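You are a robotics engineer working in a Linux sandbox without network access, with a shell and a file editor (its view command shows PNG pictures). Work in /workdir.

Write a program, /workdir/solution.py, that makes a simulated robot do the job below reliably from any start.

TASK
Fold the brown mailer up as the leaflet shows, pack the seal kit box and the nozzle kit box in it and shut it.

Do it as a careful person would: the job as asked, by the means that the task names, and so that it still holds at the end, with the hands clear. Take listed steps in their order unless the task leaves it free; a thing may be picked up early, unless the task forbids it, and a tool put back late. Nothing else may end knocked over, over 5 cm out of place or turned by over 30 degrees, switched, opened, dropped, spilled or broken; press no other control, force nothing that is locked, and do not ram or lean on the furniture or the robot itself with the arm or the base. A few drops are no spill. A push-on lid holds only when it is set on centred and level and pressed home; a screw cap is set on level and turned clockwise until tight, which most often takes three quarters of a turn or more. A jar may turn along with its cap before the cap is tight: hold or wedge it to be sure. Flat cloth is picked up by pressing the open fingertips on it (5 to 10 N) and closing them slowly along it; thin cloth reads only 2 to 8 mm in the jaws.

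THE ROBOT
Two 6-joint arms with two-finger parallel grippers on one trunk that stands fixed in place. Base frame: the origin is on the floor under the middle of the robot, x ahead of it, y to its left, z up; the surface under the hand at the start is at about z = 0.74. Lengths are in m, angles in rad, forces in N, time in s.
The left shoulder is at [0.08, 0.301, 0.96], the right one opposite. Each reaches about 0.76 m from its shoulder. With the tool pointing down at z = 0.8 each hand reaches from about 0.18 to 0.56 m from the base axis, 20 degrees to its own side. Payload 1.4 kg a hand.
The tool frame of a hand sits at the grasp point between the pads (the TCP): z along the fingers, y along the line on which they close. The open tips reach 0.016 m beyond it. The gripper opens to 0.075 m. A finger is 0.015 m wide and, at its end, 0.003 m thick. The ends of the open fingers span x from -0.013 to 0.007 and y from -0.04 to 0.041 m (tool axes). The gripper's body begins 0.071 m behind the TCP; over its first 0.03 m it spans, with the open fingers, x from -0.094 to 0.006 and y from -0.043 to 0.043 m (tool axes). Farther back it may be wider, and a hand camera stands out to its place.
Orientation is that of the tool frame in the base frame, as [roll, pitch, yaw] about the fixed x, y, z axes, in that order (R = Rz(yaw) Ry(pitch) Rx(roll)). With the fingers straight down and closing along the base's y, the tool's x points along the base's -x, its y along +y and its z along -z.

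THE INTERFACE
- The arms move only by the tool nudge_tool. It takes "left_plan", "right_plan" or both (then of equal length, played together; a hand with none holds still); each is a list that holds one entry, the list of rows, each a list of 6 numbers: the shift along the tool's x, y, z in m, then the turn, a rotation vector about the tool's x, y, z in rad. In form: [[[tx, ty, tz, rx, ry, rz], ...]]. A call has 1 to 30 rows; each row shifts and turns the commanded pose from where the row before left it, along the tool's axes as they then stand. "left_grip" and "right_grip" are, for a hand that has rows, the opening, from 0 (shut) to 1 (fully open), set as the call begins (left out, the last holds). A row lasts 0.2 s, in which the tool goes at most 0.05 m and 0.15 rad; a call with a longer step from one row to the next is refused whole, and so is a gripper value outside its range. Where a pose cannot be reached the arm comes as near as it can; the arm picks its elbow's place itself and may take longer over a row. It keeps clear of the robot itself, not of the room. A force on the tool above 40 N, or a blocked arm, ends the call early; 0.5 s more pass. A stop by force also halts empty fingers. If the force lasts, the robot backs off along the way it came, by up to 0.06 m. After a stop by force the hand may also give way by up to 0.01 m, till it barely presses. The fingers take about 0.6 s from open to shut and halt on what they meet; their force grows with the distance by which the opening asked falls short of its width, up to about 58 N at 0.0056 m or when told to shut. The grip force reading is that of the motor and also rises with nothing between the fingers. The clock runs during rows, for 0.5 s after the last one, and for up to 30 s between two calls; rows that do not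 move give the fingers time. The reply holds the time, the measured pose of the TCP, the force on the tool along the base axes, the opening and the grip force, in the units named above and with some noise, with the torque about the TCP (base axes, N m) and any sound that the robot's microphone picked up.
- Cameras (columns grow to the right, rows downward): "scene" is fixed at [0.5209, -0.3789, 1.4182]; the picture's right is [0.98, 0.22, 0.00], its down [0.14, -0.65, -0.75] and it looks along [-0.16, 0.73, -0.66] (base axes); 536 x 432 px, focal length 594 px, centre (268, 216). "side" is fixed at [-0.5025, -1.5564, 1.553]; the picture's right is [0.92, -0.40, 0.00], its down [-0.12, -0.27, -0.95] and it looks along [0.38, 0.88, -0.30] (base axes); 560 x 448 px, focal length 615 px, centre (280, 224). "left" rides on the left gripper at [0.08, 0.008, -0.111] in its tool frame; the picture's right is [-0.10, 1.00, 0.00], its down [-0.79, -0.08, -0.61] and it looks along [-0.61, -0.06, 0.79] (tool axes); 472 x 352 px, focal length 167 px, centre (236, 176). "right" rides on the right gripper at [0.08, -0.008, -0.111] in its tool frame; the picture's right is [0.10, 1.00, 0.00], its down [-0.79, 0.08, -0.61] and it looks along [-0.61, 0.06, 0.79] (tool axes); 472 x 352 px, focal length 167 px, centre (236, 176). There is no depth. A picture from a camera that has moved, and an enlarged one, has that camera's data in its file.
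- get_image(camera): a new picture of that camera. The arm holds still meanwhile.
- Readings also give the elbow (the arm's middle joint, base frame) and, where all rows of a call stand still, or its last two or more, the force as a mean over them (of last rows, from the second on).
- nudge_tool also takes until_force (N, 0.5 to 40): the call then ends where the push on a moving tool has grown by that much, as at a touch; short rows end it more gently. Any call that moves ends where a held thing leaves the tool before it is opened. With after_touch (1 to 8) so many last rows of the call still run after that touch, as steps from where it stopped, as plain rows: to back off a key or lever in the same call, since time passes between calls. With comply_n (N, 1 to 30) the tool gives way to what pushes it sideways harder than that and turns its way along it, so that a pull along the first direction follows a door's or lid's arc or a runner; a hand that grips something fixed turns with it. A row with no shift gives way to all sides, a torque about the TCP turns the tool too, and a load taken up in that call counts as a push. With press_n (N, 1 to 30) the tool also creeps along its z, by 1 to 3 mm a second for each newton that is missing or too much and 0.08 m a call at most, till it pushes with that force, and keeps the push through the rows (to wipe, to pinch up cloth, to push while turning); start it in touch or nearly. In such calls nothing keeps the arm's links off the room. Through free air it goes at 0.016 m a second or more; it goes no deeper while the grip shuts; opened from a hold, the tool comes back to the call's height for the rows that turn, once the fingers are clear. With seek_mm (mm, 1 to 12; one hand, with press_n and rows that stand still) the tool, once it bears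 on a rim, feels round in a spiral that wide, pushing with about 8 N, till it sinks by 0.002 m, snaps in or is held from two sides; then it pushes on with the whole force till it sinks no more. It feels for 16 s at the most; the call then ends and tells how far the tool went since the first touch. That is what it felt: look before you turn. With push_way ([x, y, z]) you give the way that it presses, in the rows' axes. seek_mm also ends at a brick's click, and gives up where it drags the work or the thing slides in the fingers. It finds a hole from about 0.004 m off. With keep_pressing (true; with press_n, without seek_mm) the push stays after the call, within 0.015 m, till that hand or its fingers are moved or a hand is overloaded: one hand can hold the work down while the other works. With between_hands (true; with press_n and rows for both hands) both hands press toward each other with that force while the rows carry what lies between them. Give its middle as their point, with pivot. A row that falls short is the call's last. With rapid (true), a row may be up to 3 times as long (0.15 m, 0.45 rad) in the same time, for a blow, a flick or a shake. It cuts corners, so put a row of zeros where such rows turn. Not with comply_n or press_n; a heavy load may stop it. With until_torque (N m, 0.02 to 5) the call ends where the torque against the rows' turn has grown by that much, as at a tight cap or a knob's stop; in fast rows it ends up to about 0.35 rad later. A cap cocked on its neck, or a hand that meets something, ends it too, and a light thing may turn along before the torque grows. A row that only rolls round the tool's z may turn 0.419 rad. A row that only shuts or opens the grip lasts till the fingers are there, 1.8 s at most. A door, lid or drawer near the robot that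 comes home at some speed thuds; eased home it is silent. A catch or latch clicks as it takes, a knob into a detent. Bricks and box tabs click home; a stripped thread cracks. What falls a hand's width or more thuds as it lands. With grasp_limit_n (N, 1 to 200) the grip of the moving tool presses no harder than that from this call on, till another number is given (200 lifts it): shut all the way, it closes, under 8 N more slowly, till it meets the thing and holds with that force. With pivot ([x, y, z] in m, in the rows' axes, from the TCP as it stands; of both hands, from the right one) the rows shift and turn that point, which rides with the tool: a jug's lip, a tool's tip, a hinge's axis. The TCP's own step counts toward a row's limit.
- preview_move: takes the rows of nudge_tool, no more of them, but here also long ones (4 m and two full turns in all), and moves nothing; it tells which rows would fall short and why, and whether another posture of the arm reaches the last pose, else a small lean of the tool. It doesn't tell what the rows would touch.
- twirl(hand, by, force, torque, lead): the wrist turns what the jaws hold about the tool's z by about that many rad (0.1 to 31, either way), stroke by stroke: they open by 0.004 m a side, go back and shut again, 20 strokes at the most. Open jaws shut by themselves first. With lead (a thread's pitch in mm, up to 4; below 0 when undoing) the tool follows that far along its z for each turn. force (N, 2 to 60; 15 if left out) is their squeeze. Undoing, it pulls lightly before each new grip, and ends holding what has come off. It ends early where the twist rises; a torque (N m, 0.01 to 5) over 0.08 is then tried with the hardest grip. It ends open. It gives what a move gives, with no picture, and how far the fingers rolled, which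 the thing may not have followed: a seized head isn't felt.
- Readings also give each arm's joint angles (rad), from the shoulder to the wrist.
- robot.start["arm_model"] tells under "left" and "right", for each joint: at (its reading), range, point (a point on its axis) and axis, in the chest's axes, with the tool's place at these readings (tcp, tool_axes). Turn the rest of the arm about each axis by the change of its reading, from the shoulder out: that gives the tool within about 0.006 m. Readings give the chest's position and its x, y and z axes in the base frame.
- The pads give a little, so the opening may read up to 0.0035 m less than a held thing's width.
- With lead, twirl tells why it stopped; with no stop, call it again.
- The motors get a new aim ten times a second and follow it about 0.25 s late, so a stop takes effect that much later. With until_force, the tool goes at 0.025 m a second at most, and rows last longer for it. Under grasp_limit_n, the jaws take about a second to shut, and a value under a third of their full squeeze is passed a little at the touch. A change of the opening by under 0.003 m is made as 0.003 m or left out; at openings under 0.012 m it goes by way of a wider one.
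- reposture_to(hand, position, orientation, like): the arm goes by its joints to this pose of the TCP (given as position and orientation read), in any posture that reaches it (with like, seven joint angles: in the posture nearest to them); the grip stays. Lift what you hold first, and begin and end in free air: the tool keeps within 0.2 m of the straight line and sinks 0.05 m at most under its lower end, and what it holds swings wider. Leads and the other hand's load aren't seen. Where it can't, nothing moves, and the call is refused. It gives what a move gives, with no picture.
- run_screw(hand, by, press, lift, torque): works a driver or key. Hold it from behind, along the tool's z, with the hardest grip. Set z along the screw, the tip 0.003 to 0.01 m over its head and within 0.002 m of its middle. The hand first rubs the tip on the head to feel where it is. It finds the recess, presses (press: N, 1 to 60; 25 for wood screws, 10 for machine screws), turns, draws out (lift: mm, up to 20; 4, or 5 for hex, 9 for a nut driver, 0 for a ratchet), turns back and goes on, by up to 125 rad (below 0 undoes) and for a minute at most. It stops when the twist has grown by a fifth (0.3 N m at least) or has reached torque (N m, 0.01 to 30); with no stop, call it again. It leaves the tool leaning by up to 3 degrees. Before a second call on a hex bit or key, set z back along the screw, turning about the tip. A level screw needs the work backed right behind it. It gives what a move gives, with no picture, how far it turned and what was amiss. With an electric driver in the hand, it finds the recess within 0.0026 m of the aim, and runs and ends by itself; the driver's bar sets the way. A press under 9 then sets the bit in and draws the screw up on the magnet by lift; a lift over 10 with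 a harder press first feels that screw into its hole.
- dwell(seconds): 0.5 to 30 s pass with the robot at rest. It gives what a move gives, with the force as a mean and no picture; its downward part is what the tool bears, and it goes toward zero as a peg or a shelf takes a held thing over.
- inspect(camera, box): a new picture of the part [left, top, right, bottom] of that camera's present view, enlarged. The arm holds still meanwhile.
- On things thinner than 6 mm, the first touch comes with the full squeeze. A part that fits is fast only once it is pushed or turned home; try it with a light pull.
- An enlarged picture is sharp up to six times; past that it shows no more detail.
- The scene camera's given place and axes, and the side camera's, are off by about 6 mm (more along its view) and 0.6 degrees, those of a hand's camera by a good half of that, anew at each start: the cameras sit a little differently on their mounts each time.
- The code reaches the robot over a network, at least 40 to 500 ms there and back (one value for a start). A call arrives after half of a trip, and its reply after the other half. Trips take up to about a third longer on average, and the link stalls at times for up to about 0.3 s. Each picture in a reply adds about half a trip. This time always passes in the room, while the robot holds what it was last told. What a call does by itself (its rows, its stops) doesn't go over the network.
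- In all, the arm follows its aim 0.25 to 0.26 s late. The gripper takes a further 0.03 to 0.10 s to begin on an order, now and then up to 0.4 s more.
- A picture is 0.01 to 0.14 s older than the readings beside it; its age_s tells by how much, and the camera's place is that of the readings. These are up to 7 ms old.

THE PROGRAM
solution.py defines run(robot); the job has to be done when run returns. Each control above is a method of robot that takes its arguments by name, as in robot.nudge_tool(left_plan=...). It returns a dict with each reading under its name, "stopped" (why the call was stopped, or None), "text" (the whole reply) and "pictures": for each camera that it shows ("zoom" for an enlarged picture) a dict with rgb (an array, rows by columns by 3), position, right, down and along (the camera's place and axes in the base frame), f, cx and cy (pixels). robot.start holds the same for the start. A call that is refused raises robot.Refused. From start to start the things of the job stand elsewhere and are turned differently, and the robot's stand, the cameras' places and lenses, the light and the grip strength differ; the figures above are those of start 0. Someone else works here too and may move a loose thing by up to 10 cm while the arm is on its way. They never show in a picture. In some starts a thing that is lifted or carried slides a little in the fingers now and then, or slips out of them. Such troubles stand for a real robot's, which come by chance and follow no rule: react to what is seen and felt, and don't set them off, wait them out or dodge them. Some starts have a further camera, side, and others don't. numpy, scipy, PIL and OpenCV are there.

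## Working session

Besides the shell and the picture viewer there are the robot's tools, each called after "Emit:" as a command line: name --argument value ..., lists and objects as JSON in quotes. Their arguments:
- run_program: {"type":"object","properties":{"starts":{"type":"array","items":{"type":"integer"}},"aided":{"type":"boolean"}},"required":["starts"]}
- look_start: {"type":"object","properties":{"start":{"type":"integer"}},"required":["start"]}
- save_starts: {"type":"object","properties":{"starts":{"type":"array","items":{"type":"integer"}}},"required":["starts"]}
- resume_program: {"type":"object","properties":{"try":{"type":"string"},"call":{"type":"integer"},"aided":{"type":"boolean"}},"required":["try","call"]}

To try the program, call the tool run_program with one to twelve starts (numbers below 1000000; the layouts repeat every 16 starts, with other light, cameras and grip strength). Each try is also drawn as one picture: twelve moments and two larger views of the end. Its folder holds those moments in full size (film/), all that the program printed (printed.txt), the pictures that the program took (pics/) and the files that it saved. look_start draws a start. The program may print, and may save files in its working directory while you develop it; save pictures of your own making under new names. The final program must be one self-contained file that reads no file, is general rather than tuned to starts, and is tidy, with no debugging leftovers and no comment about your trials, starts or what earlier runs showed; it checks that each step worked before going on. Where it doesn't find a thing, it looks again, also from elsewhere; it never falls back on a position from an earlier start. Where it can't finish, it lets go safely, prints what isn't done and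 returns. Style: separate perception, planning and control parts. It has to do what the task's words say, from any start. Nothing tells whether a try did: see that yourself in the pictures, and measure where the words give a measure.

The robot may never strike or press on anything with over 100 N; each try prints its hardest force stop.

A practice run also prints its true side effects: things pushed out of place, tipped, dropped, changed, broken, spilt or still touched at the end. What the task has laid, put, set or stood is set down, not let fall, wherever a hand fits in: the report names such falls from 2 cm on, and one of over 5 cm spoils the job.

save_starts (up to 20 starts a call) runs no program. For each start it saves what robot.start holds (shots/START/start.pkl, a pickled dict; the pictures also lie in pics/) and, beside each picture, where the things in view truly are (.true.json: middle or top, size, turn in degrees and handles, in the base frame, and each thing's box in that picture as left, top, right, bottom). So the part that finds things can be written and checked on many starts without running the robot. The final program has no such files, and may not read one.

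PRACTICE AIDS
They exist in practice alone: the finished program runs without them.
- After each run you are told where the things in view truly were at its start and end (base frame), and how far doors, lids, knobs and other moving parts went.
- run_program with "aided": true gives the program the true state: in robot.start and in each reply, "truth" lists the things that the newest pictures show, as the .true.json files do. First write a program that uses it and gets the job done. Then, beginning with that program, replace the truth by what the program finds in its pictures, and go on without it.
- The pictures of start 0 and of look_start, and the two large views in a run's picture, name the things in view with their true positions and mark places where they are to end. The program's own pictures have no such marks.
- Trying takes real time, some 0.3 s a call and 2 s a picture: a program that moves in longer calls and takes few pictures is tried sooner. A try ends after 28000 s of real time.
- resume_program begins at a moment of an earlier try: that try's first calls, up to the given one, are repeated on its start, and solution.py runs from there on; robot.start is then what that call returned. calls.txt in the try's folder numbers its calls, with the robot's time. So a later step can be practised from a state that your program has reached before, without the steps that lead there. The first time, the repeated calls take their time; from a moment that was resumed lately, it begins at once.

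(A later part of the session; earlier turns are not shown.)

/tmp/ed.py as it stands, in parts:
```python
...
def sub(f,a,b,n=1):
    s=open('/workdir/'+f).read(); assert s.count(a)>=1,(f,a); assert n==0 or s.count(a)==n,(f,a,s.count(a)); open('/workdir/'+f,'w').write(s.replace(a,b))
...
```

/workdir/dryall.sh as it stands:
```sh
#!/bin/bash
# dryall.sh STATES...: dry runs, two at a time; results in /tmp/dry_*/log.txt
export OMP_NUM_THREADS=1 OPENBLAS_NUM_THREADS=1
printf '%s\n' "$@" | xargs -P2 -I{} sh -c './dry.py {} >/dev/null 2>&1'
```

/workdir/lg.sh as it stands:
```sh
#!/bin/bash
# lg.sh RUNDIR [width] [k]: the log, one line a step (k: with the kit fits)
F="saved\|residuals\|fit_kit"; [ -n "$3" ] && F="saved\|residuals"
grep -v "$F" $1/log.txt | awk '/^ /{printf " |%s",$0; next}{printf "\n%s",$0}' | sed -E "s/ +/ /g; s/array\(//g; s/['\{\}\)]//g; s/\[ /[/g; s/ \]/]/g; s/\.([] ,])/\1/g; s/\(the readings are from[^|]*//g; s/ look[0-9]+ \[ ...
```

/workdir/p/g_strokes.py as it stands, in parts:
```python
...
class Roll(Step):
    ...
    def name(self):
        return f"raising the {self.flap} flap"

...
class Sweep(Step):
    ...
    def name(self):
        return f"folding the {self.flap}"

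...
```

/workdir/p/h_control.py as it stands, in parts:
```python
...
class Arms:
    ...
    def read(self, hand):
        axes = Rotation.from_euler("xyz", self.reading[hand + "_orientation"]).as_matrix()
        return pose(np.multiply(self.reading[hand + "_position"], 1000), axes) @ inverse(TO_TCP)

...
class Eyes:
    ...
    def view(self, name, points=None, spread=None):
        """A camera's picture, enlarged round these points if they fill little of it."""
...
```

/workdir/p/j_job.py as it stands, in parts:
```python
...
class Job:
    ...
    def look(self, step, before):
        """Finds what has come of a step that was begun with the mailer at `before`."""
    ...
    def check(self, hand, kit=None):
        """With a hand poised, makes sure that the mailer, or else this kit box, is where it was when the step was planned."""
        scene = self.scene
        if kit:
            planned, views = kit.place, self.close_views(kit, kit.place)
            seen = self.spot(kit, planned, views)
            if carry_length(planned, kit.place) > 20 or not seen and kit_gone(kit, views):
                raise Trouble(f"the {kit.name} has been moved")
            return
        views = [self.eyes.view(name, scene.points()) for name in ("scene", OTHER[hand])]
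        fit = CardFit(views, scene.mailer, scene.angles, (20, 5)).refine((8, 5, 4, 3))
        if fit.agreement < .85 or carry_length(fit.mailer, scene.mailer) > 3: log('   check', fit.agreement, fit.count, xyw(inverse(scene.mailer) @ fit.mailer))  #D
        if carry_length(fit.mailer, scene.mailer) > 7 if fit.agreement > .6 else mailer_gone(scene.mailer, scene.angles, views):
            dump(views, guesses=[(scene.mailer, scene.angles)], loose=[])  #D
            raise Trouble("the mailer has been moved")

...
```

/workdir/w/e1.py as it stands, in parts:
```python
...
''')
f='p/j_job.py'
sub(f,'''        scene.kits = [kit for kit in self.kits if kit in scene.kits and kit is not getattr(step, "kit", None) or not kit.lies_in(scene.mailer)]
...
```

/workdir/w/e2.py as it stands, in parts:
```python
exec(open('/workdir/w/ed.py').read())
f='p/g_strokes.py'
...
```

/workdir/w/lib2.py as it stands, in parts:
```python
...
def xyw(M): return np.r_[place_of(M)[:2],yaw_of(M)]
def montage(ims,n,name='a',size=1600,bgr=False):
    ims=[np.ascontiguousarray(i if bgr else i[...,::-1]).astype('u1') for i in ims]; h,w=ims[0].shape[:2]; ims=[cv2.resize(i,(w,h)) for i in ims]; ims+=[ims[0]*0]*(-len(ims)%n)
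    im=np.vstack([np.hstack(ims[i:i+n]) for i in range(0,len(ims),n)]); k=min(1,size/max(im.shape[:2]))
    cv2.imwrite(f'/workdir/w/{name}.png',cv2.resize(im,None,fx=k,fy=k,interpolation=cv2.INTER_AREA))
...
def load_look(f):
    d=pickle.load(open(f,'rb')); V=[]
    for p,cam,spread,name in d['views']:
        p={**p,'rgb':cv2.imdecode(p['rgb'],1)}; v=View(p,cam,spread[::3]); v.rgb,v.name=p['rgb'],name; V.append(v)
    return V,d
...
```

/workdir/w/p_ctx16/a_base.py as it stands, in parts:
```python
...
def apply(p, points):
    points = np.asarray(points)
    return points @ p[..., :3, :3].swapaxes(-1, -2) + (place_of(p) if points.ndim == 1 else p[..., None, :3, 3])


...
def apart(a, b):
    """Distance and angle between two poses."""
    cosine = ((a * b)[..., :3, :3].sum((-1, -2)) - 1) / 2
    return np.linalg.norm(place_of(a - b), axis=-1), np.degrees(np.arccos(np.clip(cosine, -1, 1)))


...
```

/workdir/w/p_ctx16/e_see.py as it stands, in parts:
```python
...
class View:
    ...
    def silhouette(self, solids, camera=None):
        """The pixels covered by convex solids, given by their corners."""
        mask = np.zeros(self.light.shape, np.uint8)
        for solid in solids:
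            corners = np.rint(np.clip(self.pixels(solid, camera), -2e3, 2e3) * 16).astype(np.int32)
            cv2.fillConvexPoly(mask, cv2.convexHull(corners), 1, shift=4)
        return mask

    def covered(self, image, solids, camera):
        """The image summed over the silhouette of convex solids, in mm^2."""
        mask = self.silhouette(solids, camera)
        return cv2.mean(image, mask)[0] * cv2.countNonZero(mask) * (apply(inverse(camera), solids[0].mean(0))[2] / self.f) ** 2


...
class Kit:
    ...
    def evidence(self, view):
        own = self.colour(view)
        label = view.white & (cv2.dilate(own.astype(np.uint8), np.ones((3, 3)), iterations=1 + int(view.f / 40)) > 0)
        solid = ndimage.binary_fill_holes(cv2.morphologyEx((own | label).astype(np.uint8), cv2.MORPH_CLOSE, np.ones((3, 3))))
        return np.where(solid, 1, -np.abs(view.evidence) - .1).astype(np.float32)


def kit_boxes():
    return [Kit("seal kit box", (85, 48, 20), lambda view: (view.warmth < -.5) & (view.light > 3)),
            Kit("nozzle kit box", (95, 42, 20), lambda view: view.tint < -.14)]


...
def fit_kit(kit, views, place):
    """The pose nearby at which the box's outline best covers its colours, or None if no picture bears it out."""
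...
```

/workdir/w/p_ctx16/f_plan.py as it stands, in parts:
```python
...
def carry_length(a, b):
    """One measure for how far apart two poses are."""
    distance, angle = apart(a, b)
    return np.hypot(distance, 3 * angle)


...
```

```bash
cd /workdir && grep -n "class Pack" -A 150 p/g_strokes.py | head -230; grep -n "def fit_kit" -B 45 -A 60 p/e_see.py
```

```text
561:class Pack(Step):
562-    """One hand takes a kit box across its width and lays it in the middle of the mailer, `level` above its floor."""
563-    kit: Kit
564-    level: float
565-
566-    @property
567-    def name(self):
568-        return f"packing the {self.kit.name}"
569-
570-    def strokes(self):
571-        """The way down into the mailer and out again. The notes hold each grasp, in the frame of the box."""
572-        flip, pitch, about = grid((0, 180), range(-50, 51, 5), (0, 180))
573-        grasps = pose(np.multiply.outer(5 + TIP_HALF_WIDTH * np.abs(sin(pitch)), Z)) @ turn(Z, flip) @ TOOL_DOWN @ turn(Y, pitch)
574-        placed, width = pose((0, -3, BOARD + self.level), turn(Z, about)) @ grasps, self.kit.size[1]
575-        over = pose((0, -np.clip(9 + 1.5 * self.angles["lid"], 9, 18), 80 - self.level)) @ placed
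576-        yielded = {**self.angles, "lid": min(self.angles["lid"], 2)}        # the hand may bend the lid back a little
577-        return Strokes(np.stack([over, placed, placed, over], 1), (width, width, width + 8, width + 8), [self.angles, yielded, yielded, self.angles],
578-                       (pitch / 35) ** 2, touched=("floor",), notes={"grasp": grasps})
579-
580-    def taking(self, scene):
581-        """The candidates, each begun with the way down onto the box where it lies."""
582-        strokes = self.options[0]
583-        taken = inverse(scene.mailer) @ self.kit.place @ strokes.notes["grasp"]
584-        return replace(strokes, tools=np.concatenate([np.stack([pose(45 * Z) @ taken, taken], 1), strokes.tools], 1),
585-                       openings=np.r_[FULL_OPENING, FULL_OPENING, strokes.openings[0]], states=[self.angles] * 2 + strokes.states)
586-
587-    def takers(self, scene):
588-        """For each hand, the candidates with a grasp that it can make if the mailer is not in the way."""
589-        strokes, scene = self.taking(scene), scene.without(self.kit)
590-        down = replace(strokes, tools=strokes.tools[:, :2], openings=FULL_OPENING, notes={"number": np.arange(len(strokes))})
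591-        kept = {hand: clear_of_room(within_reach(down, hand, scene.mailer), hand, scene) for hand in HANDS}
592-        return {hand: replace(self.options[0][some.notes["number"]], cost=some.cost) for hand, some in kept.items()}
593-
594-    def rate(self, places, scene):
595-        return np.min([rough_cost(strokes, hand, places, scene.ground) for hand, strokes in self.takers(scene).items()], 0)
596-
597-    def choose(self, scene):
598-        strokes = self.taking(scene)
599-        strokes = strokes.keep(card_room(replace(strokes, states=strokes.states[:2]), 0), 4, 12, 3)
600-        return cheapest(Choice(hand, feasible(strokes, hand, scene.without(self.kit))[:1]) for hand in HANDS)
601-
602-    def done(self, scene):
603-        return self.kit not in scene.kits
604-
605-
606-@dataclass
607-class Drag(Step):
608-    """The fingertips press on a kit box that cannot be taken where it lies, and draw it to a better place."""
609-    kit: Kit
610-
611-    @property
612-    def name(self):
613-        return f"drawing the {self.kit.name} nearer"
614-
615-    def strokes(self):
616-        return pins([(0, 0, 300, 0)], [self.angles] * 2)
617-
618-    def rate(self, places, scene):
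619-        return np.zeros(len(places))
620-
621-    def shifts(self, scene):
622-        """Shifts along a clear way to a place within easy reach and with room round it, the best first."""
623-        x, y = grid(*[range(-300, 301, 20)] * 2)
624-        shifts, ground = np.c_[x, y, 0 * x], scene.without(self.kit).ground.with_blocks(blocks(scene.points()))
625-        rim = apply(self.kit.place, along_edges(self.kit.corners[[0, 2, 6, 4]], 15))
626-        ways = rim + np.linspace(0, 1, 12)[:, None, None] * shifts[:, None, None]
627-        room = np.minimum(ground.at(ground.room, ways), ground.at(ground.support, ways)).min(-1)
628-        reach = np.min([np.linalg.norm((place_of(self.kit.place) + shifts - SHOULDER[hand])[:, :2], axis=1) for hand in HANDS], 0)
629-        cost = np.hypot(x, y) / 200 + np.maximum(np.abs(reach - 390) - 90, 0) / 25 + np.maximum(70 - room[:, -1], 0) / 20
630-        cost[(room.min(1) < min(room[0, 0], 20)) | (np.hypot(x, y) < 30)] = np.inf
631-        return [(shifts[number], cost[number]) for number in np.argsort(cost)[:40:4] if np.isfinite(cost[number])]
632-
633-    def choose(self, scene):
634-        spots = [(*apply(self.kit.place, (x, 0, self.kit.size[2])), abs(x) / 10) for x in (0, -12, 12)]    # pressed near an edge, it would tip
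635-        presses = pins(spots, [self.angles] * 6, 80)
636-        presses.notes["kit"] = np.tile(place_of(self.kit.place), (len(presses), 1))
637-        for shift, cost in self.shifts(scene):
638-            way = np.array([25 * Z, 0 * Z, shift / 3, shift * 2 / 3, shift, shift + 25 * Z])
639-            strokes = clear_of_card(replace(presses, tools=inverse(scene.mailer) @ pose(way) @ presses.tools, cost=presses.cost + cost))
640-            choice = cheapest(Choice(hand, feasible(strokes, hand, scene.without(self.kit))[:1]) for hand in HANDS)
641-            if choice:
642-                return choice
643-        return None
644-
645-    def done(self, scene):
646-        takers = Pack(self.kit, 0, angles=scene.angles).takers(scene) if self.kit in scene.kits else None
647-        return not takers or any(((strokes.cost < 3) & (strokes.notes["grasp"][:, 2, 2] < -cos(22))).any() for strokes in takers.values())
648-
649-
650-# ======================================================================================
651-# Planning: where the mailer lies for each stage of the work
652-# ======================================================================================
653-
654-PLACES = on_table(*grid(range(260, 521, 20), range(-280, 381, 20), range(-180, 180, 10)))
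655-
656-
657-def has_handle(scene):
658-    return scene.angles["front"] > 45
659-
660-
661-def open_places(scene):
662-    """The places to which the mailer may be moved as it is."""
663-    x, y = grid(*[range(-200, 201, 20)] * 2)
664-    return PLACES if has_handle(scene) else pose(np.c_[x, y, 0 * x]) @ scene.mailer
665-
666-
667-def crowding(places, states, ground, arriving=True):
668-    """How tight these places are for the card in these shapes: 0 with room to spare, over 1 where it does not fit."""
669-    points = np.vstack([card_points(state) for state in states])
670-    points = points[np.unique(np.floor(points / 16), axis=0, return_index=True)[1]]
671-    low, high = points[points[:, 2] < 45], points[points[:, 2] >= 45]
672-    low = low[np.unique(np.floor(low[:, :2] / 16), axis=0, return_index=True)[1]]
673-    pressed, lacks = low[(np.abs(low[:, 0]) < TOP_X) & (low[:, 1] > -HALF_DEPTH) & (low[:, 2] < 2)], []
674-    for some in np.array_split(places, len(places) // 1000 + 1):
675-        lying, raised = apply(some, low), apply(some, np.vstack([high, 45 * Z]))
676-        lacks.append(np.max([arriving * (45 - ground.at(ground.room, lying).min(1)) / 30,
677-                             arriving * (-5 - ground.at(ground.support, lying).min(1)) / 60,
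678-                             (25 - ground.at(ground.support, apply(some, pressed)).min(1)) / (25 if arriving else 45),
679-                             (15 - ground.clearance(raised)) / 15, (20 - above_trunk(raised)) / 20], 0))
680-    return np.maximum(np.concatenate(lacks), 0)
681-
682-
683-def slide(start, goal, count):
684-    """Evenly spaced places on the straight way between places on the table."""
685-    t = np.linspace(0, 1, count)
686-    x, y = (start[..., k, 3, None] + t * (goal - start)[..., k, 3, None] for k in (0, 1))
687-    return on_table(x, y, yaw_of(start)[..., None] + t * wrap(yaw_of(goal) - yaw_of(start))[..., None])
688-
689-
690-def find_slide(scene, goal):
691-    """Places along a way on which the mailer can be slid to a goal, straight or with one bend; None if there is none."""
692-    start, shape, bends = scene.mailer, [scene.angles], open_places(scene)
693-    bends = bends[np.argsort(carry_length(start, bends) + carry_length(bends, goal))[:3000]]
694-    bends = np.concatenate([slide(start, goal, 3)[1:2], bends[crowding(bends, shape, scene.ground) < 1][::6]])
695-    ways = np.concatenate([slide(start, bends, 8), slide(bends, goal, 8)[:, 1:]], 1)
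696-    tightest = crowding(ways.reshape(-1, 4, 4), shape, scene.ground).reshape(len(ways), -1)
697-    worst, least = tightest.max(1), tightest[0, [0, -1]].max()
698-    cost = (carry_length(start, bends) + carry_length(bends, goal)) / 150 + 3 * np.maximum(worst, max(least, .4)) ** 2
699-    cost[1:] += .3
700-    return ways[cost.argmin()] if worst[cost.argmin()] <= max(1.15, least + .2) else None
701-
702-
703-def in_turn(steps, angles):
704-    """The steps, each planned for the shape that those before it leave."""
705-    planned = []
706-    for step in steps:
707-        planned.append(replace(step, angles=angles))
708-        angles = {**angles, **planned[-1].outcome()}
709-    return planned
710-
711-
318-
319-@dataclass(eq=False)
320-class Kit:
321-    """A box to be packed. Its frame lies in the middle of its bottom, x along its length."""
322-    name: str
323-    size: tuple
324-    colour: callable        # tells which pixels of a view have the box's colour
325-    place: np.ndarray = None
326-
327-    @property
328-    def corners(self):
329-        length, width, height = self.size
330-        return block((-length / 2, -width / 2, 0), (length / 2, width / 2, height))
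331-
332-    @property
333-    def outline(self):
334-        return apply(self.place, self.corners)
335-
336-    def lies_in(self, mailer):
337-        return bool((np.abs(apply(inverse(mailer), self.outline)[:, :2]) < (OUTER_X, HALF_DEPTH + 5)).all())
338-
339-    def evidence(self, view):
340-        own = self.colour(view)
341-        label = view.white & (cv2.dilate(own.astype(np.uint8), np.ones((3, 3)), iterations=1 + int(view.f / 40)) > 0)
342-        solid = ndimage.binary_fill_holes(cv2.morphologyEx((own | label).astype(np.uint8), cv2.MORPH_CLOSE, np.ones((3, 3))))
343-        return np.where(solid, 1, -np.abs(view.evidence) - .1).astype(np.float32)
344-
345-
346-def kit_boxes():
347-    return [Kit("seal kit box", (85, 48, 20), lambda view: (view.warmth < -.5) & (view.light > 3)),
348-            Kit("nozzle kit box", (95, 42, 20), lambda view: view.tint < -.14)]
349-
350-
351-def kit_candidates(kit, views, count=5):
352-    """Poses at which a kit box may lie flat on the table, the likeliest first."""
353-    cells, outline = map_cells(2.5), cv2.convexHull(kit.corners[:, :2].astype(np.float32))[:, 0]
354-    evidence = np.array([view.from_above(kit.evidence(view), cells, kit.size[2]) * view.steepness(cells) for view in views])
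355-    evidence = evidence.sum(0) / np.maximum(np.abs(evidence).sum(0), 1)
356-    for _ in range(count):
357-        place, score = match_outline(evidence, cells, partial(draw_map, [outline], 2.5, reach=70), range(0, 180, 15))
358-        if score > .1:
359-            yield place
360-        evidence[np.linalg.norm(cells - place_of(place)[:2], axis=-1) < 50] = 0
361-
362-
363:def fit_kit(kit, views, place):
364-    """The pose nearby at which the box's outline best covers its colours, or None if no picture bears it out."""
365-    def overlap(place, shown):
366-        return sum(view.covered(image, apply(place, kit.corners)[None], view.camera) for view, image in shown)
367-
368-    def share(view, image):
369-        inside, around = (view.covered(np.maximum(image, 0), apply(place, kit.corners * scale)[None], view.camera) for scale in (1, (1.5, 1.9, 1)))
370-        return (2 * inside - around) / max(view.covered(np.ones_like(image), apply(place, kit.corners)[None], view.camera), 3000)
371-
372-    shown = [(view, kit.evidence(view)) for view in views]
373-    for steps in ((8, 4), (2, 1, .5)):
374-        for step in steps:
375-            moves = [np.eye(4)] + [move for k in (-2, -1, 1, 2) for move in (pose(k * step * X), pose(k * step * Y), turn(Z, k * step))]
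376-            for _ in range(4):
377-                place = max((place @ move for move in moves), key=lambda place: overlap(place, shown))
378-        log('    fit_kit', kit.name, xyw(place), np.array([100 * share(*pair) for pair in shown]))  #D
379-        shown = [pair for pair in shown if share(*pair) > .6]
380-    return place if shown else None
381-
382-
383-def kit_gone(kit, views):
384-    """Whether a picture shows the bare table where the box should be."""
385-    solids = apply(kit.place, kit.corners * .8)[None]
386-    return any(view.covered(view.table.astype(np.float32), solids, view.camera) > 500 for view in views)
387-
388-
389-def mailer_gone(mailer, angles, views):
390-    """Whether a picture shows the bare table where the card should be."""
391-    poses = panel_poses(angles)
392-    solids = [apply(mailer @ poses[name], np.c_[panel.outline, np.full(len(panel.outline), BOARD / 2)]) for name, panel in PANELS.items()]
393-    return any(view.covered(view.table.astype(np.float32), solids, view.camera) > 1800 for view in views)
394-
395-
396-def bare_table(views, blank, kits, cell):
397-    """Maps of where the pictures show the bare table, of that with the blank and the boxes, and of how high things may be."""
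398-    cells, boxes = map_cells(cell / 4), np.reshape([apply(kit.place, kit.corners * (1.1, 1.2, 1.1)) for kit in kits], (-1, 8, 3))
399-    votes = sum(view.from_above(np.maximum(view.table, .5 * view.silhouette(boxes)), cells) for view in views)
400-    on_blank = (cells - place_of(blank)[:2]) @ blank[:2, :2] + len(BLANK) // 2
401-    covered = View.sample(cv2.dilate(BLANK, np.ones((13, 13))), on_blank[..., ::-1], 0) > 0
402-    for kit in kits:
403-        covered |= (np.abs((cells - place_of(kit.place)[:2]) @ kit.place[:2, :2]) < np.divide(kit.size[:2], 2) + 12).all(-1)
404-    seen = votes > (.8 if len(views) < 5 else 1.8)
405-    seen, bare = (cv2.resize(mask.astype(np.float32), None, fx=.25, fy=.25, interpolation=cv2.INTER_AREA) > .75 for mask in (seen, seen | covered))
406-    return seen, bare, ceilings(views, seen, cell)
407-
408-
409-def ceilings(views, seen, cell):
410-    """For each cell, the lowest height at which a line of sight passes over it and ends on the bare table."""
411-    cells, heights = map_cells(cell), np.full(seen.shape, 290.0)
412-    for view in views:
413-        eye, table = place_of(view.camera) - TABLE_Z * Z, cv2.erode(view.table.astype(np.uint8), np.ones((3, 3)))
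414-        for height in np.arange(25, min(eye[2] - 20, 250), 15):
415-            ends = eye[:2] + (cells - eye[:2]) * eye[2] / (eye[2] - height)
416-            free = (View.sample(seen, (ends - cells[0, 0])[..., ::-1] / cell, 0) > .9) & (view.from_above(table, cells, height) > .9)
417-            heights[free] = np.minimum(heights[free], height + 10)
418-    return heights
419-
420-
```

```bash
cd /workdir && sed -n 1,125p p/e_see.py; grep -n "def carry_length" -A 6 p/*.py; grep -n "def apart" -A 6 p/a_base.py
```

```text
# ======================================================================================
# Perception: pictures
# ======================================================================================

class View:
    """A picture with the true pose of its camera and what its colours show."""
    CARD, TABLE = .37, -.31         # log(red / blue) in white light

    def __init__(self, picture, camera, spread=(0, 0)):
        self.camera, self.f, self.centre = camera, picture["f"], vec(picture["cx"], picture["cy"]) - .5
        self.spread = np.repeat(vec(*spread), 3)        # how far the camera's pose may be off, in mm and degrees
        red, green, blue = np.log(cv2.GaussianBlur(picture["rgb"].astype(np.float32), (0, 0), .7) + 8).transpose(2, 0, 1)
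        casts, some = np.arange(-.1, .24, .01), (red - blue)[::4, ::4]
        votes = [sum(np.sqrt((np.abs(some - cast - tone) < .03).sum()) for tone in (self.CARD, self.TABLE)) for cast in casts]
        self.warmth, self.light = red - blue - np.float32(casts[np.argmax(votes)]), (red + green + blue) / 3
        self.tint = green - (red + blue) / 2
        self.card = (self.warmth > .19) & (self.warmth < .85) & (np.abs(self.tint - .07) < .13)
        self.table = (np.abs(self.warmth - self.TABLE) < .13) & (np.abs(self.tint - .02) < .09)
        self.white = (np.abs(self.warmth) < .18) & (self.light > np.median(self.light[self.table | self.card]) + .2)
        self.evidence = self.card.astype(np.float32) - self.table

    def pixels(self, points, camera=None):
        local = apply(inverse(self.camera if camera is None else camera), points)
        return self.centre + self.f * local[..., :2] / np.maximum(local[..., 2:], 1)

    @staticmethod
    def sample(image, pixels, outside=np.nan):
        return cv2.remap(image.astype(np.float32, copy=False), np.atleast_3d(pixels).astype(np.float32), None,
                         cv2.INTER_LINEAR, borderValue=outside)

    def from_above(self, image, cells, height=0.0):
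        """The image laid out on a map of the plane at this height above the table."""
        points = np.concatenate([cells, np.full(cells.shape[:2] + (1,), TABLE_Z + height)], -1)
        return self.sample(image, self.pixels(points), 0)

    def steepness(self, cells):
        """How far the picture can be trusted for these cells of the table: not at all at a grazing angle."""
        slope = (self.camera[2, 3] - TABLE_Z) / (np.linalg.norm(cells - place_of(self.camera)[:2], axis=-1) + 1)
        return np.clip(2 * slope - .6, 0, 1).astype(np.float32)

    def silhouette(self, solids, camera=None):
        """The pixels covered by convex solids, given by their corners."""
        mask = np.zeros(self.light.shape, np.uint8)
        for solid in solids:
            corners = np.rint(np.clip(self.pixels(solid, camera), -2e3, 2e3) * 16).astype(np.int32)
            cv2.fillConvexPoly(mask, cv2.convexHull(corners), 1, shift=4)
        return mask

    def covered(self, image, solids, camera):
        """The image summed over the silhouette of convex solids, in mm^2."""
        mask = self.silhouette(solids, camera)
        return cv2.mean(image, mask)[0] * cv2.countNonZero(mask) * (apply(inverse(camera), solids[0].mean(0))[2] / self.f) ** 2


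def map_cells(cell, low=(-200, -900), high=(1100, 900)):
    """The middles of the cells of a map of the table's plane."""
    return np.stack(np.meshgrid(*(np.arange(a + cell / 2, b, cell) for a, b in zip(low, high)), indexing="ij"), -1)


def match_outline(evidence, cells, outline_at, yaws):
    """The pose at which an outline holds the most evidence and has the least round it, and its score (1 at best)."""
    found = []
    for yaw in yaws:
        inside = (outline_at(yaw) > 0).astype(np.float32)
        pattern = 1.6 * inside - .6 * cv2.dilate(inside, np.ones((9, 9)))
        scores = cv2.matchTemplate(evidence, pattern, cv2.TM_CCORR) / np.abs(pattern).sum()
        found.append((scores.max(), *cells[tuple(np.add(np.unravel_index(scores.argmax(), scores.shape), len(pattern) // 2))], yaw))
    score, *place = max(found)
    return on_table(*vec(*place)), score


def draw_map(outlines, cell, yaw, reach):
    """Outlines as a map round their origin; each cell holds the number of its outline, counted from 1."""
    cells = np.zeros((2 * round(reach / cell) + 1,) * 2, np.uint8)
    for number, outline in enumerate(outlines, 1):
        corners = (outline @ turn(Z, yaw)[:2, :2].T)[:, ::-1] / cell + len(cells) // 2
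        cv2.fillPoly(cells, [np.rint(corners * 16).astype(np.int32)], number, shift=4)
    return cells


def nudged(camera, change):
    return camera @ pose(change[:3], from_rotvec(np.radians(change[3:])))


# ======================================================================================
# Perception: the mailer
# ======================================================================================

def blank_map(cell, yaw=0.0):
    return draw_map([panel.outline for panel in PANELS.values()], cell, yaw, 300)


def find_blank(views):
    """The pose of the flat blank that best explains these pictures, and how well they bear it out."""
    cells = map_cells(5)
    evidence = np.array([view.from_above(view.evidence, cells) for view in views])
    return match_outline(evidence.sum(0) / np.maximum(np.abs(evidence).sum(0), 1), cells, partial(blank_map, 5), range(-180, 180, 3))


class Rims:
    """Points along the outlines of the flat blank's panels, with the way out of the panel at each."""

    def __init__(self, step):
        rows = []
        for number, panel in enumerate(PANELS.values()):
            for a, b in zip(panel.outline, np.roll(panel.outline, -1, 0)):
                count = int(np.linalg.norm(b - a) / step)
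                rows += [(number, *(a + (b - a) * (k + .5) / count), BOARD / 2, *unit(b - a)[::-1] * (1, -1), 0) for k in range(count)]
        rows = np.array(rows)
        self.owner, self.points, self.outward = rows[:, 0].astype(int), rows[:, 1:4], rows[:, 4:]

    def placed(self, poses, which=slice(None), lift=0.0):
        mine = poses[self.owner[which]]
        return np.einsum("nij,nj->ni", mine[:, :3, :3], self.points[which] + np.multiply.outer(lift, Z)) + place_of(mine)

    def contours(self, poses, eye):
        """Those seen from here against something else: their numbers, the face that the contour lies on (as a lift),
        the way across the contour, and whether there is card behind it."""
        points, axes = self.placed(poses), poses[self.owner, :3, :3]
        outward, normal = np.einsum("nij,nj->ni", axes, self.outward), axes[..., 2]
        across = unit(np.cross(np.cross(normal, outward), points - eye))
        across *= np.where((across * outward).sum(1) < 0, -1, 1)[:, None]
        lift = np.sign((across * normal).sum(1)) * BOARD / 2
        before, behind = np.split(gap_to_card(poses, eye, np.vstack([points - outward, points + lift[:, None] * normal + 2.5 * across])), 2)
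        which = np.flatnonzero((before > -4) & (behind > 8))
p/f_plan.py:85:def carry_length(a, b):
p/f_plan.py-86-    """One measure for how far apart two poses are."""
p/f_plan.py-87-    distance, angle = apart(a, b)
p/f_plan.py-88-    return np.hypot(distance, 3 * angle)
p/f_plan.py-89-
p/f_plan.py-90-
p/f_plan.py-91-def above_trunk(points):
111:def apart(a, b):
112-    """Distance and angle between two poses."""
113-    cosine = ((a * b)[..., :3, :3].sum((-1, -2)) - 1) / 2
114-    return np.linalg.norm(place_of(a - b), axis=-1), np.degrees(np.arccos(np.clip(cosine, -1, 1)))
115-
116-
117-def grid(*ranges):
```

```bash
cd /workdir && for s in 49 51 54; do echo == $s; ./lg.sh runs/087_start$s 700 k | grep -i "drawing\|packing" | head -8; done; grep -n "def gap_to_card" -A 16 p/*.py
```

```text
== 49
STEP locking the right side wall right 0.2 at=[5.1 2.3 0] | [563] pressed R err[3.5 -7.4 -4.9] w0.0 | @570 ag=0.93/814 dM=[0 0.4 0.1] tuck=5 tuck+5 li+4 | fit_kit seal kit box [717.4 74.1 23.5] [95.9] | fit_kit seal kit box [717.4 74.1 23.5] [95.9] | places 6300 6300 tried 7 rough 0.0 best 4.06 drawing the seal kit box nearer
STEP drawing the seal kit box nearer left 4.1 at=[6 -1.1 0] | fit_kit seal kit box [717.4 74.1 23.5] [3.1 90.6] | fit_kit seal kit box [716.6 76 23.5] [94.3] | [578] pressed L err[-1.6 -3.6 -2.9] w0.0 dM=[-0.6 -0.3 0.1] lid=4 tuck=0 lt=93 li=86 | ! 579 stopped in row 5 (left hand: the force on the tool passed its limit at 40 N 
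STEP drawing the seal kit box nearer left 4.3 at=[6 -2.3 0] | fit_kit seal kit box [717.4 74.1 23.5] [0.5 92.3] | fit_kit seal kit box [717 75.1 24] [94.1] | [594] pressed L err[-2.5 -3.3 -3.2] w0.0 dM=[-0.5 -0.3 0.1] lid=4 tuck=0 lt=93 li=86 | [597] dragged L err[-3.3 -24.7 -22.5] w0.0 dM=[-0.5 -0.2 0.2] lid=4 lt=93 li=86 | @602 ag=0.93/810 dM=[-0.1 -0 -0] tuck+5 li+4 | fit_kit seal kit box [568.7 218 60] [0 0] | fit_kit seal kit box [568.7 218 60] [] | fit_kit seal kit box [717.5 75.2 22] [93.2] | fit_kit seal kit box [717.8 74.3 24] [96.1] | fit_kit seal kit box [717.8 74.3 24] [96.1] | fit_kit seal kit box [717.8 74.3 23.5] [96.1] | places 6300 6300 tried 21 rough 0.0 best 3.96 drawing t
STEP drawing the seal kit box nearer left 2.0 at=[5.4 -2.3 0] | fit_kit seal kit box [717.8 74.3 23.5] [30.4] | fit_kit seal kit box [717.8 74.3 23.5] [] | [635] pressed L err[-2.6 -5.3 -3.6] w0.0 dM=[-0.5 -1.7 -0.1] front=90 lt=93 li=86 | [638] dragged L err[-2.2 -7.1 -3.6] w0.0 dM=[-0.4 -1.5 0] front=90 lt=93 li=86 | @643 ag=0.90/741 dM=[-0.1 -1.6 -0.1] front=90 rt+4 | fit_kit seal kit box [519.4 170.6 23.5] [89.7 66.9] | fit_kit seal kit box [517.7 172.1 24] [98.3 66] | fit_kit seal kit box [517.7 172.1 24] [98.2 65.8] | fit_kit seal kit box [517.7 172.1 23.5] [98.4 65.8] | places 5130 3967 tried 21 rough 2.52 best 5.75 packing the seal kit box
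STEP packing the seal kit box left 3.5 | fit_kit seal kit box [517.7 172.1 23.5] [39 94.5 0] | fit_kit seal kit box [516.3 171.5 23.5] [96.6] | [676] grasped L err[-5.3 -0.8 -1.1] w47.6 | [680] over L err[-2.8 -0.9 4.2] w47.6 | [683] placed L err[-10.1 -1.3 0.7] w47.6 | @691 ag=0.94/721 dM=[0.3 0.4 0] rt+4 | fit_kit seal kit box [337 -38.8 -54.2] [84.7 2.9 15.9] | fit_kit seal kit box [333.6 -39.3 -50.7] [91] | places 6291 6291 tried 1 rough 0.71 best 3.65 packing the nozzle kit box
STEP packing the nozzle kit box left 3.7 | fit_kit nozzle kit box [321.1 -297.7 127.5] [13.4 92.4 61.1] | fit_kit nozzle kit box [320.3 -298.3 128] [97.8 60.6] | [703] grasped L err[-4.5 1 -1.1] w41.6 | [706] over L err[-7.4 0.7 -3.4] w41.6 | [709] placed L err[-9.8 -0.4 -2.8] w41.6 | @717 ag=0.94/721 dM=[-0.1 -0.1 0] rt+4 | fit_kit nozzle kit box [334.9 -35.7 129.8] [91.4 9.8 55.8] | fit_kit nozzle kit box [335.4 -37.9 129.8] [97.5] | places 7812 4353 tried 1 rough 0.29 best 2.94 folding the left wing
== 51
STEP locking the right side wall right 0.2 at=[2.6 2.3 0] | [604] pressed R err[0.9 -5.7 -5.4] w0.0 | @611 ag=0.94/726 dM=[0.1 -0.1 -0] | fit_kit seal kit box [674.4 37.6 -6] [97.6] | fit_kit seal kit box [674.5 38.1 -6] [97.5] | places 7697 7697 tried 1 rough 0.0 best 3.33 drawing the seal kit box nearer
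STEP drawing the seal kit box nearer right 3.3 at=[6 -2.3 0] | fit_kit seal kit box [674.5 38.1 -6] [80.8 85.3] | fit_kit seal kit box [675.5 38 -6] [79.6 86.7] | [618] pressed R err[0.7 -3.5 -3.8] w0.0 dM=[-0.1 -1 0.3] rt=87 ri=92 | [621] dragged R err[8.2 -19.4 -21.7] w0.0 dM=[0 -0.9 0.2] rt=87 ri=92 | @626 ag=0.94/730 dM=[0 0 -0] | fit_kit seal kit box [500.1 -204 -62] [0 0] | fit_kit seal kit box [500.1 -204 -62] [] | fit_kit seal kit box [692.6 -2.6 142] [28.3 46.6] | fit_kit seal kit box [692.6 -2.6 142] [] | fit_kit seal kit box [677.5 -0.2 -19] [41.1] | fit_kit seal kit box [677.5 -0.2 -19] [] | fit_kit seal kit box [677.1 15.1 5] [36 64.2] | fit_kit seal kit box [692.6 21.5 11] [67.
STEP drawing the seal kit box nearer right 3.3 at=[6 -2.3 0] | fit_kit seal kit box [684.3 18.6 -10] [22.1 66.5] | fit_kit seal kit box [693.1 26.6 0] [60.4] | ! 650 stopped in row 10 (right hand: the arm was blocked (hand on something outside; the commanded pose is now the measured one
STEP drawing the seal kit box nearer right 3.0 at=[6 2.3 0] | fit_kit seal kit box [677.1 9.1 142] [37 39.6 60.3] | fit_kit seal kit box [682.9 28 142.5] [53.7]
STEP drawing the seal kit box nearer right 3.7 at=[6 2.3 0] | fit_kit seal kit box [673.5 25.3 -4.5] [22 70.6] | fit_kit seal kit box [676.6 32.9 -9] [74]
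STEP drawing the seal kit box nearer right 4.2 at=[6 -2.3 0] | fit_kit seal kit box [677.5 43 172] [94 92.3 90.4] | fit_kit seal kit box [676.4 42.7 170] [97.9 94.6 89.2]
TROUBLE the seal kit box has been moved | [798] trouble R err[4.7 -5.2 -7.1] w0.0 dM=[-0.2 -1.1 0.3] rt=87 ri=92 | @804 ag=0.94/721 dM=[0 0 -0] | fit_kit seal kit box [676.4 42.7 170] [97.8 94.4] | fit_kit seal kit box [675.9 42.8 170] [98.1 94.5] | fit_kit seal kit box [675.9 42.8 170] [97.5 94.7] | fit_kit seal kit box [676.4 42.7 170] [97.8 94.5] | places 7724 7724 tried 21 rough 0.0 best 3.75 drawing the seal kit box nearer
STEP drawing the seal kit box nearer left 1.6 at=[-1.8 -2.3 0] | fit_kit seal kit box [676.7 38.6 170.5] [1.8 75.2 94.3] | fit_kit seal kit box [677.4 39.5 170] [77.3 95.8] | [839] pressed L err[1.1 -3 -3.8] w0.0 dM=[-0.1 -1.4 0] | [841] dragged L err[0.5 -4.2 -4.4] w0.0 dM=[-0.1 -1.4 -0] | @846 ag=0.88/720 dM=[0 -0.2 0.1] | @849 ag=0.87/712 dM=[0 0 0] | fit_kit seal kit box [501.3 118.8 170] [91.6 79.8] | fit_kit seal kit box [501.1 120.4 170] [98 81.9] | fit_kit seal kit box [501.1 120.4 170] [98 82] | fit_kit seal kit box [501.1 120.4 170] [98 82] | places 5989 2416 tried 28 rough 2.16 best 7.09 packing the seal kit box
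== 54
STEP locking the right side wall right 0.2 at=[5.1 2.3 0] | [588] pressed R err[1.6 -8 -5.7] w0.0 | @595 ag=0.94/705 dM=[0.3 0 0] | fit_kit seal kit box [733.2 -106.9 168.5] [98.9] | fit_kit seal kit box [733.2 -106.9 168.5] [98.9] | places 3300 3300 tried 21 rough 0.0 best 4.77 drawing the seal kit box nearer
STEP drawing the seal kit box nearer right 2.9 at=[6 2.3 0] | fit_kit seal kit box [788.1 -118.1 168.5] [76.4 79.3] | fit_kit seal kit box [788 -118.6 168.5] [76.8 80.1]
STEP drawing the seal kit box nearer right 5.8 at=[6 -2.3 0] | fit_kit seal kit box [789.5 -118.9 168.5] [97.2 78.8] | fit_kit seal kit box [788.6 -118.2 167.5] [95 84.6] | [640] pressed R err[3.4 -1.1 -5.3] w0.0 dM=[-0.9 -0.7 -0.4] lt=93 li=86 | [643] dragged R err[7.7 -9.4 -23.1] w0.0 dM=[-0.5 -6.9 -3.7] rt=86 ri=93 | @649 ag=0.92/800 dM=[0.1 -5.8 -3.7] | fit_kit seal kit box [518.9 -384.2 111.5] [0 0] | fit_kit seal kit box [518.9 -384.2 111.5] [] | fit_kit seal kit box [620.2 -256.8 -8] [95.1] | fit_kit seal kit box [620.6 -257.4 -8] [95.8] | fit_kit seal kit box [620.6 -257.4 -8] [95] | fit_kit seal kit box [620.6 -257.4 -8] [95] | places 2742 2717 tried 59 rough 2.52 best inf packing t
TROUBLE there is no room for it | @660 ag=0.93/806 dM=[0.1 -0 0] | places 2742 2716 tried 59 rough 4.07 best inf packing the seal kit box
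TROUBLE there is no room for it | @663 ag=0.93/802 dM=[-0 -0 -0] | places 2742 2716 tried 59 rough 4.07 best inf packing the seal kit box
TROUBLE there is no room for it | @666 ag=0.93/802 dM=[0 -0 0] | places 2742 2716 tried 59 rough 4.07 best inf packing the seal kit box
TROUBLE there is no room for it | @669 ag=0.92/800 dM=[-0 -0 -0] | places 2742 2716 tried 59 rough 4.07 best inf packing the seal kit box
TROUBLE there is no room for it | @672 ag=0.92/800 dM=[-0 0 0] | places 2742 2716 tried 59 rough 4.07 best inf packing the seal kit box
p/e_see.py:134:def gap_to_card(poses, eye, points):
p/e_see.py-135-    """How far beyond each point the line of sight first meets the card (below 0: in front of it)."""
p/e_see.py-136-    back = inverse(poses).astype(np.float32)
p/e_see.py-137-    start, way = apply(back, eye.astype(np.float32))[:, None], unit(points - eye).astype(np.float32) @ back[:, :3, :3].swapaxes(1, 2)
p/e_see.py-138-    length = (BOARD / 2 - start[..., 2]) / (way[..., 2] + np.float32(1e-7))
p/e_see.py-139-    cells = (np.clip(start[..., k] + length * way[..., k] + len(BLANK) / 2, 0, len(BLANK) - 1).astype(np.int32) for k in (0, 1))
p/e_see.py-140-    hit = BLANK[tuple(cells)] == np.arange(1, len(poses) + 1)[:, None]
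p/e_see.py-141-    return np.where(hit, length, np.inf).min(0) - np.linalg.norm(points - eye, axis=1)
p/e_see.py-142-
p/e_see.py-143-
p/e_see.py-144-CREASES = list(PANELS)[1:]
p/e_see.py-145-
p/e_see.py-146-
p/e_see.py-147-class CardFit:
p/e_see.py-148-    """Fits the mailer to pictures. The values are x, y, yaw, the crease angles, and six for the error of each camera."""
p/e_see.py-149-    SHAPE = 3 + len(CREASES)
p/e_see.py-150-
```

```bash
cd /workdir && cp -r p w/p_ctx17 && cat w/lib2.py | head -40 && python3 - <<'E'
exec(open('/workdir/w/ed.py').read())
sub('p/e_see.py',"return np.where(solid, 1, -np.abs(view.evidence) - .1).astype(np.float32)","return np.where(solid, 1, -.1 - view.table).astype(np.float32)")
sub('p/e_see.py','''"""The pose nearby at which the box's outline best covers its colours, or None if no picture bears it out."""''','''"""The pose nearby at which the box's outline best covers its colours, or None if no picture bears it out. Card may hide it in part."""''')
sub('p/e_see.py',"view.covered(np.ones_like(image), apply(place, kit.corners)[None], view.camera), 3000)","view.covered(np.float32(~view.card), apply(place, kit.corners)[None], view.camera), 3000)")
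sub('p/j_job.py',"if carry_length(planned, kit.place) > 20 or not seen","if max(np.divide(apart(planned, kit.place), (20, 15))) > 1 or not seen")
E
cat > w/kf.py <<'E'
exec(open('/workdir/w/lib2.py').read())
import glob,sys
def log(*a): 
    global last; last=a[-1] if len(a[-1]) else last
for r in sys.argv[1:]:
    print(r)
    for f in sorted(glob.glob(f'runs/{r}/look*.pkl'),key=lambda f:int(re.findall(r'look(\d+)',f)[0])):
        d=pickle.load(open(f,'rb'))
        if 'kit' not in d: continue
        views,d=load_look(f); kit=next(k for k in kit_boxes() if k.name==d['kit']); last=None
        n=fit_kit(kit,views,d['place']); o=d['found']
        if (n is None)!=(o is None) or n is not None and carry_length(n,o)>4: print(f[-11:],kit.name[:4],'old',None if o is None else xyw(o),'new',None if n is None else xyw(n),last)
E
python3 w/kf.py 087_start51 087_start49 087_start54 087_start61 087_start60 087_start53
```

```text
import glob,pickle,sys,json,time
exec(compile(''.join(open(f).read() for f in sorted(glob.glob('/workdir/p/[a-z]_*.py'))),'p_all','exec'))
sys.path.insert(0,'/workdir/w'); import truth
np.set_printoptions(precision=2,suppress=True,linewidth=200,legacy='1.25')
def log(*a): print(*a)
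def start(k): return pickle.load(open(f'/workdir/shots/{k}/start.pkl','rb'))
def true_pose(k,n='brown mailer'):
    t=truth.things(k%16).get(n) or truth.things(k%16+16)[n]; return on_table(t['centre'][0]*1000,t['centre'][1]*1000,t['yaw'])
def xyw(M): return np.r_[place_of(M)[:2],yaw_of(M)]
def montage(ims,n,name='a',size=1600,bgr=False):
    ims=[np.ascontiguousarray(i if bgr else i[...,::-1]).astype('u1') for i in ims]; h,w=ims[0].shape[:2]; ims=[cv2.resize(i,(w,h)) for i in ims]; ims+=[ims[0]*0]*(-len(ims)%n)
    im=np.vstack([np.hstack(ims[i:i+n]) for i in range(0,len(ims),n)]); k=min(1,size/max(im.shape[:2]))
    cv2.imwrite(f'/workdir/w/{name}.png',cv2.resize(im,None,fx=k,fy=k,interpolation=cv2.INTER_AREA))
def short(n): return ''.join(w[0] for w in n.split()) if ' ' in n else n
def detail(st,which):
    for k in which:
        out=[]
        for n,state in enumerate(st.states):
            T=st.tools[k,n]; parts=finger_parts(T,st.openings[k,n])+[(PALM,T)]
            d=min((float(sol.distance(pl,card_points(state,[p]))),p,'fFP'[i]) for p in PANELS for i,(sol,pl) in enumerate(parts) if i==2 or p not in st.held+st.touched)
            out.append(f'{d[0]:.0f}{d[2]}:{short(d[1])}')
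        print({n:np.round(v[k],1).tolist() for n,v in st.notes.items() if v.ndim<3},' | '.join(out))
def all_steps(K): return [Roll('front',63.1,(-60,-40,40,60),52),Roll('tuck',57,(-35,0,35),50),Hoist(),Crease('front'),Crease('back')]+[Ear(n+' ear') for n in('left back','right back','right front','left front')]+[Rock('left'),Rock('right'),Stand(),Wrap('left'),Seat('left'),Wrap('right'),Seat('right'),Pack(K[0],0),Pack(K[1],20),Wing('left wing'),Wing('right wing'),Tuck()]
def load_state(f):
    d=pickle.load(open(f,'rb')); K=kit_boxes()
    for k,(p,_) in zip(K,d['kits']): k.place=p
    return Scene(d['mailer'],d['angles'],Ground(*d['ground']),[k for k,(_,o) in zip(K,d['kits']) if o]),K,d
def draw_scene(sc,extra=(),z=4):
    g=sc.ground; im=np.stack([np.clip(g.heights*1.5+60*(g.heights>0),0,255),g.table*90,g.table*120],-1).astype('u1'); im=cv2.resize(im,None,fx=z,fy=z,interpolation=0)
    for P,c in [(sc.points(),(255,200,100))]+list(extra):
        u=((P[:,:2]-(-200,-900))*z/10).astype(int); u=u[(u>=0).all(1)&(u<im.shape[:2]).all(1)]; im[u[:,0],u[:,1]]=c
    return im[::-1,::-1]
def load_pic(f):
    p=json.load(open(f[:-3]+'json')); p['rgb']=cv2.imread(f)[...,::-1]; v=View(p,picture_pose(p)); v.rgb=p['rgb']; return v
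def load_look(f):
    d=pickle.load(open(f,'rb')); V=[]
    for p,cam,spread,name in d['views']:
        p={**p,'rgb':cv2.imdecode(p['rgb'],1)}; v=View(p,cam,spread[::3]); v.rgb,v.name=p['rgb'],name; V.append(v)
    return V,d
def overlay(fit):
087_start51
look106.pkl seal old [681.76  26.63 148.  ] new [681.12  27.69 150.5 ] [71.1]
look123.pkl seal old [329.85 -63.46 118.7 ] new [331.27 -66.04 117.7 ] [96.97 83.86]
087_start49
/look62.pkl seal old [333.61 -39.32 -50.67] new [335.14 -39.75 -52.17] [95.09]
087_start54
087_start61
/look58.pkl seal old [670.13 -19.92 138.  ] new [674.55 -20.78 128.  ] [77.42]
/look77.pkl seal old None new [671.68 -28.88 144.  ] [62.78]
/look93.pkl seal old None new [675.9  -29.09 146.5 ] [61.7]
/look97.pkl seal old None new [673.32 -28.91 145.5 ] [62.46]
look113.pkl seal old [687.39 -22.83 128.  ] new [685.06 -24.72 129.  ] [69.38]
087_start60
/look53.pkl seal old None new [554.98 243.33  39.  ] [94.85]
/look63.pkl seal old [341.89 -39.36 -29.33] new [342.71 -38.77 -31.83] [96.99]
087_start53
```

```bash
cd /workdir && cat > w/kv.py <<'E'
exec(open('/workdir/w/lib2.py').read())
def log(*a): pass
ims=[]
for f in sys.argv[1:]:
    views,d=load_look(f); kit=next(k for k in kit_boxes() if k.name==d['kit']); n=fit_kit(kit,views,d['place'])
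    for v in views:
        im=v.rgb.copy(); im[kit.evidence(v)>0]//=2
        if n is not None:
            for c in cv2.findContours(v.silhouette(apply(n,kit.corners)[None]),0,1)[0]: cv2.polylines(im,[c],1,(0,255,0),1)
        ims.append(im)
montage(ims,4,size=1400)
E
python3 w/kv.py runs/087_start51/look106.pkl runs/087_start61/look58.pkl runs/087_start61/look77.pkl runs/087_start60/look53.pkl
```

```text
(no output)
```

View /workdir/w/a.png

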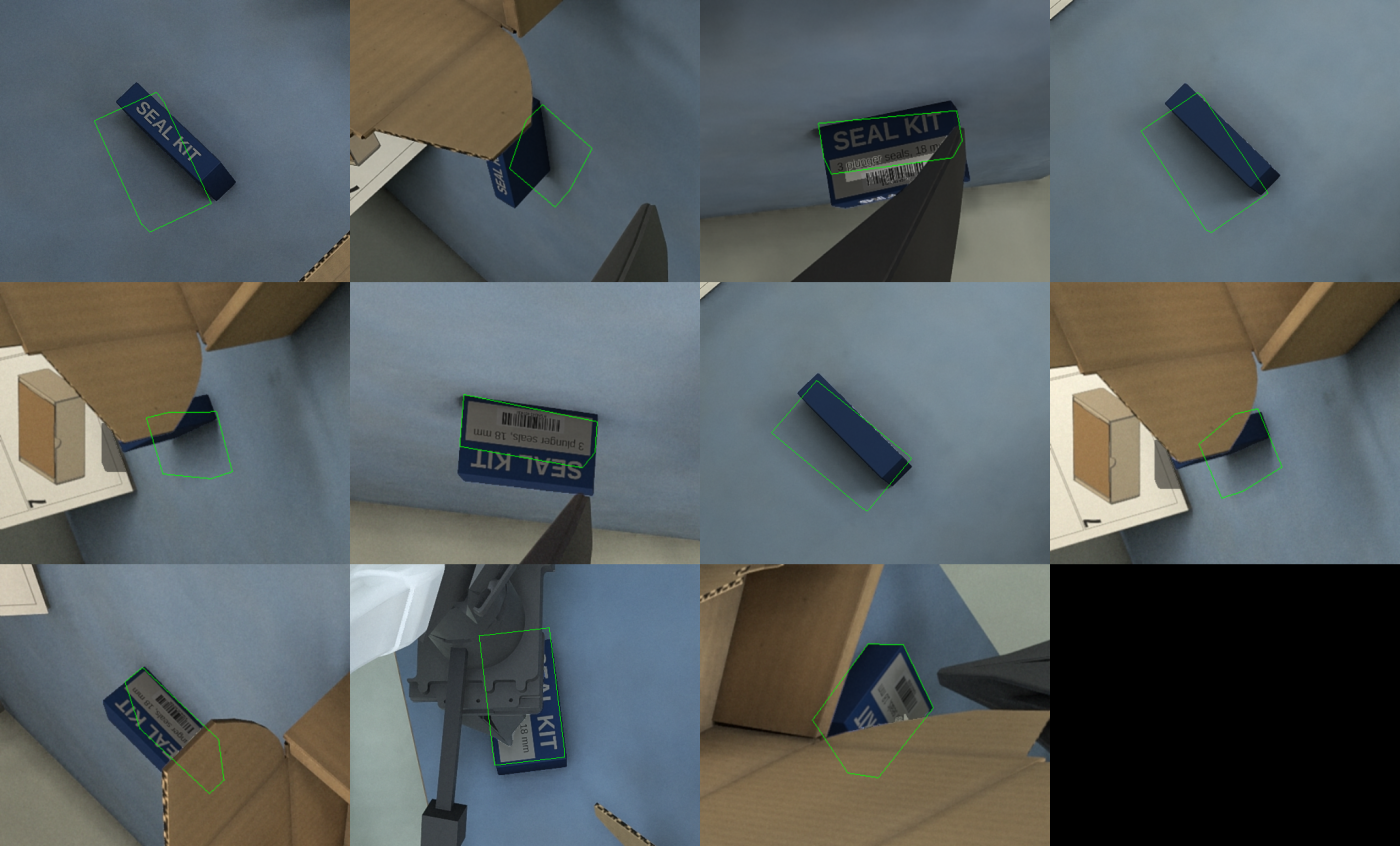

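```bash
cd /workdir && cat dry.py | head -70; time ./dryall.sh runs/087_start49/16.st runs/087_start48/17.st runs/087_start54/16.st runs/087_start52/17.st runs/087_start61/16.st runs/087_start63/00.st; for d in /tmp/dry_087_start{49,48,54,52,61,63}; do echo == $d; grep "STEP\|TROUBLE\|ABORT\|MOVE\|FINISHED\|Error" $d/log.txt | cut -c1-90 | tail -n 12; done
```

```text
#!/usr/bin/env python3
"""dry.py STATE [stop]: kinematic dry run of the whole job from a saved state; the card does what is planned"""
import sys,pickle,os,glob
st=os.path.abspath(sys.argv[1]); out='/tmp/dry_'+st.split('/')[-2]; os.makedirs(out,exist_ok=True); os.chdir(out)
exec(compile(''.join(open(f).read() for f in sorted(glob.glob('/workdir/p/[a-z]_*.py')))+open('/workdir/dev/harness.py').read(),'all','exec'))
d=pickle.load(open(st,'rb'))
class Fake:
    class Refused(Exception): pass
    def __init__(s):
        s.c={h:d['aim'][h]@pose(-16*Z) for h in HANDS}; s.w={h:w/1000 for h,w in d['w'].items()}; s.start=s.rep()
    def rep(s):
        r={'stopped':None,'text':'time'}
        for h in HANDS: r.update({h+'_position':place_of(s.c[h])/1000,h+'_orientation':Rotation.from_matrix(s.c[h][:3,:3]).as_euler('xyz'),h+'_gripper_width':s.w[h]})
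        return r
    def nudge_tool(s,**k):
        for h in HANDS:
            if h+'_grip' in k:
                s.w[h]=k[h+'_grip']*.075
                if k[h+'_grip']==0: s.w[h]=.045 if k.get('grasp_limit_n')==20 else .002 if k.get('grasp_limit_n')==40 or 'back wall' in Dev.step else 0
                if k.get("grasp_limit_n")==9 and s.w[h]>.04: s.w[h]=.06
            for row in k.get(h+'_plan',[[]])[0]: s.c[h]=s.c[h]@pose(np.array(row[:3])*1000,from_rotvec(row[3:]))
        return s.rep()
    def __getattr__(s,n): return lambda **k: s.rep()
give=lambda *a:np.zeros(6)
def pinch(self,hand,what,force=40): self.arms.grip(hand,3)
Hands.pinch=pinch
Job.check=lambda *a:None
Job.find_mailer=lambda self,*a:self.hands.park_both()
Job.spot=lambda *a:True
kit_gone=lambda *a:False
Eyes.view=lambda *a:None
Dev.dry=True
j=restore(Fake(),d); Dev.stop=int(sys.argv[2]) if len(sys.argv)>2 else 99
try: whole(j)
except Stop: pass
except Trouble as e: log('ABORT',e)
except Exception: log('ABORT',traceback.format_exc()[-1200:])
log('calls',Dev.n,'took',time.time()-Dev.t0)
print(''.join(l for l in open('log.txt') if 'saved' not in l))
Still running in the background as job /tmp/bash_jobs.1000/d54d17597ff4 (pid 15943).
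```

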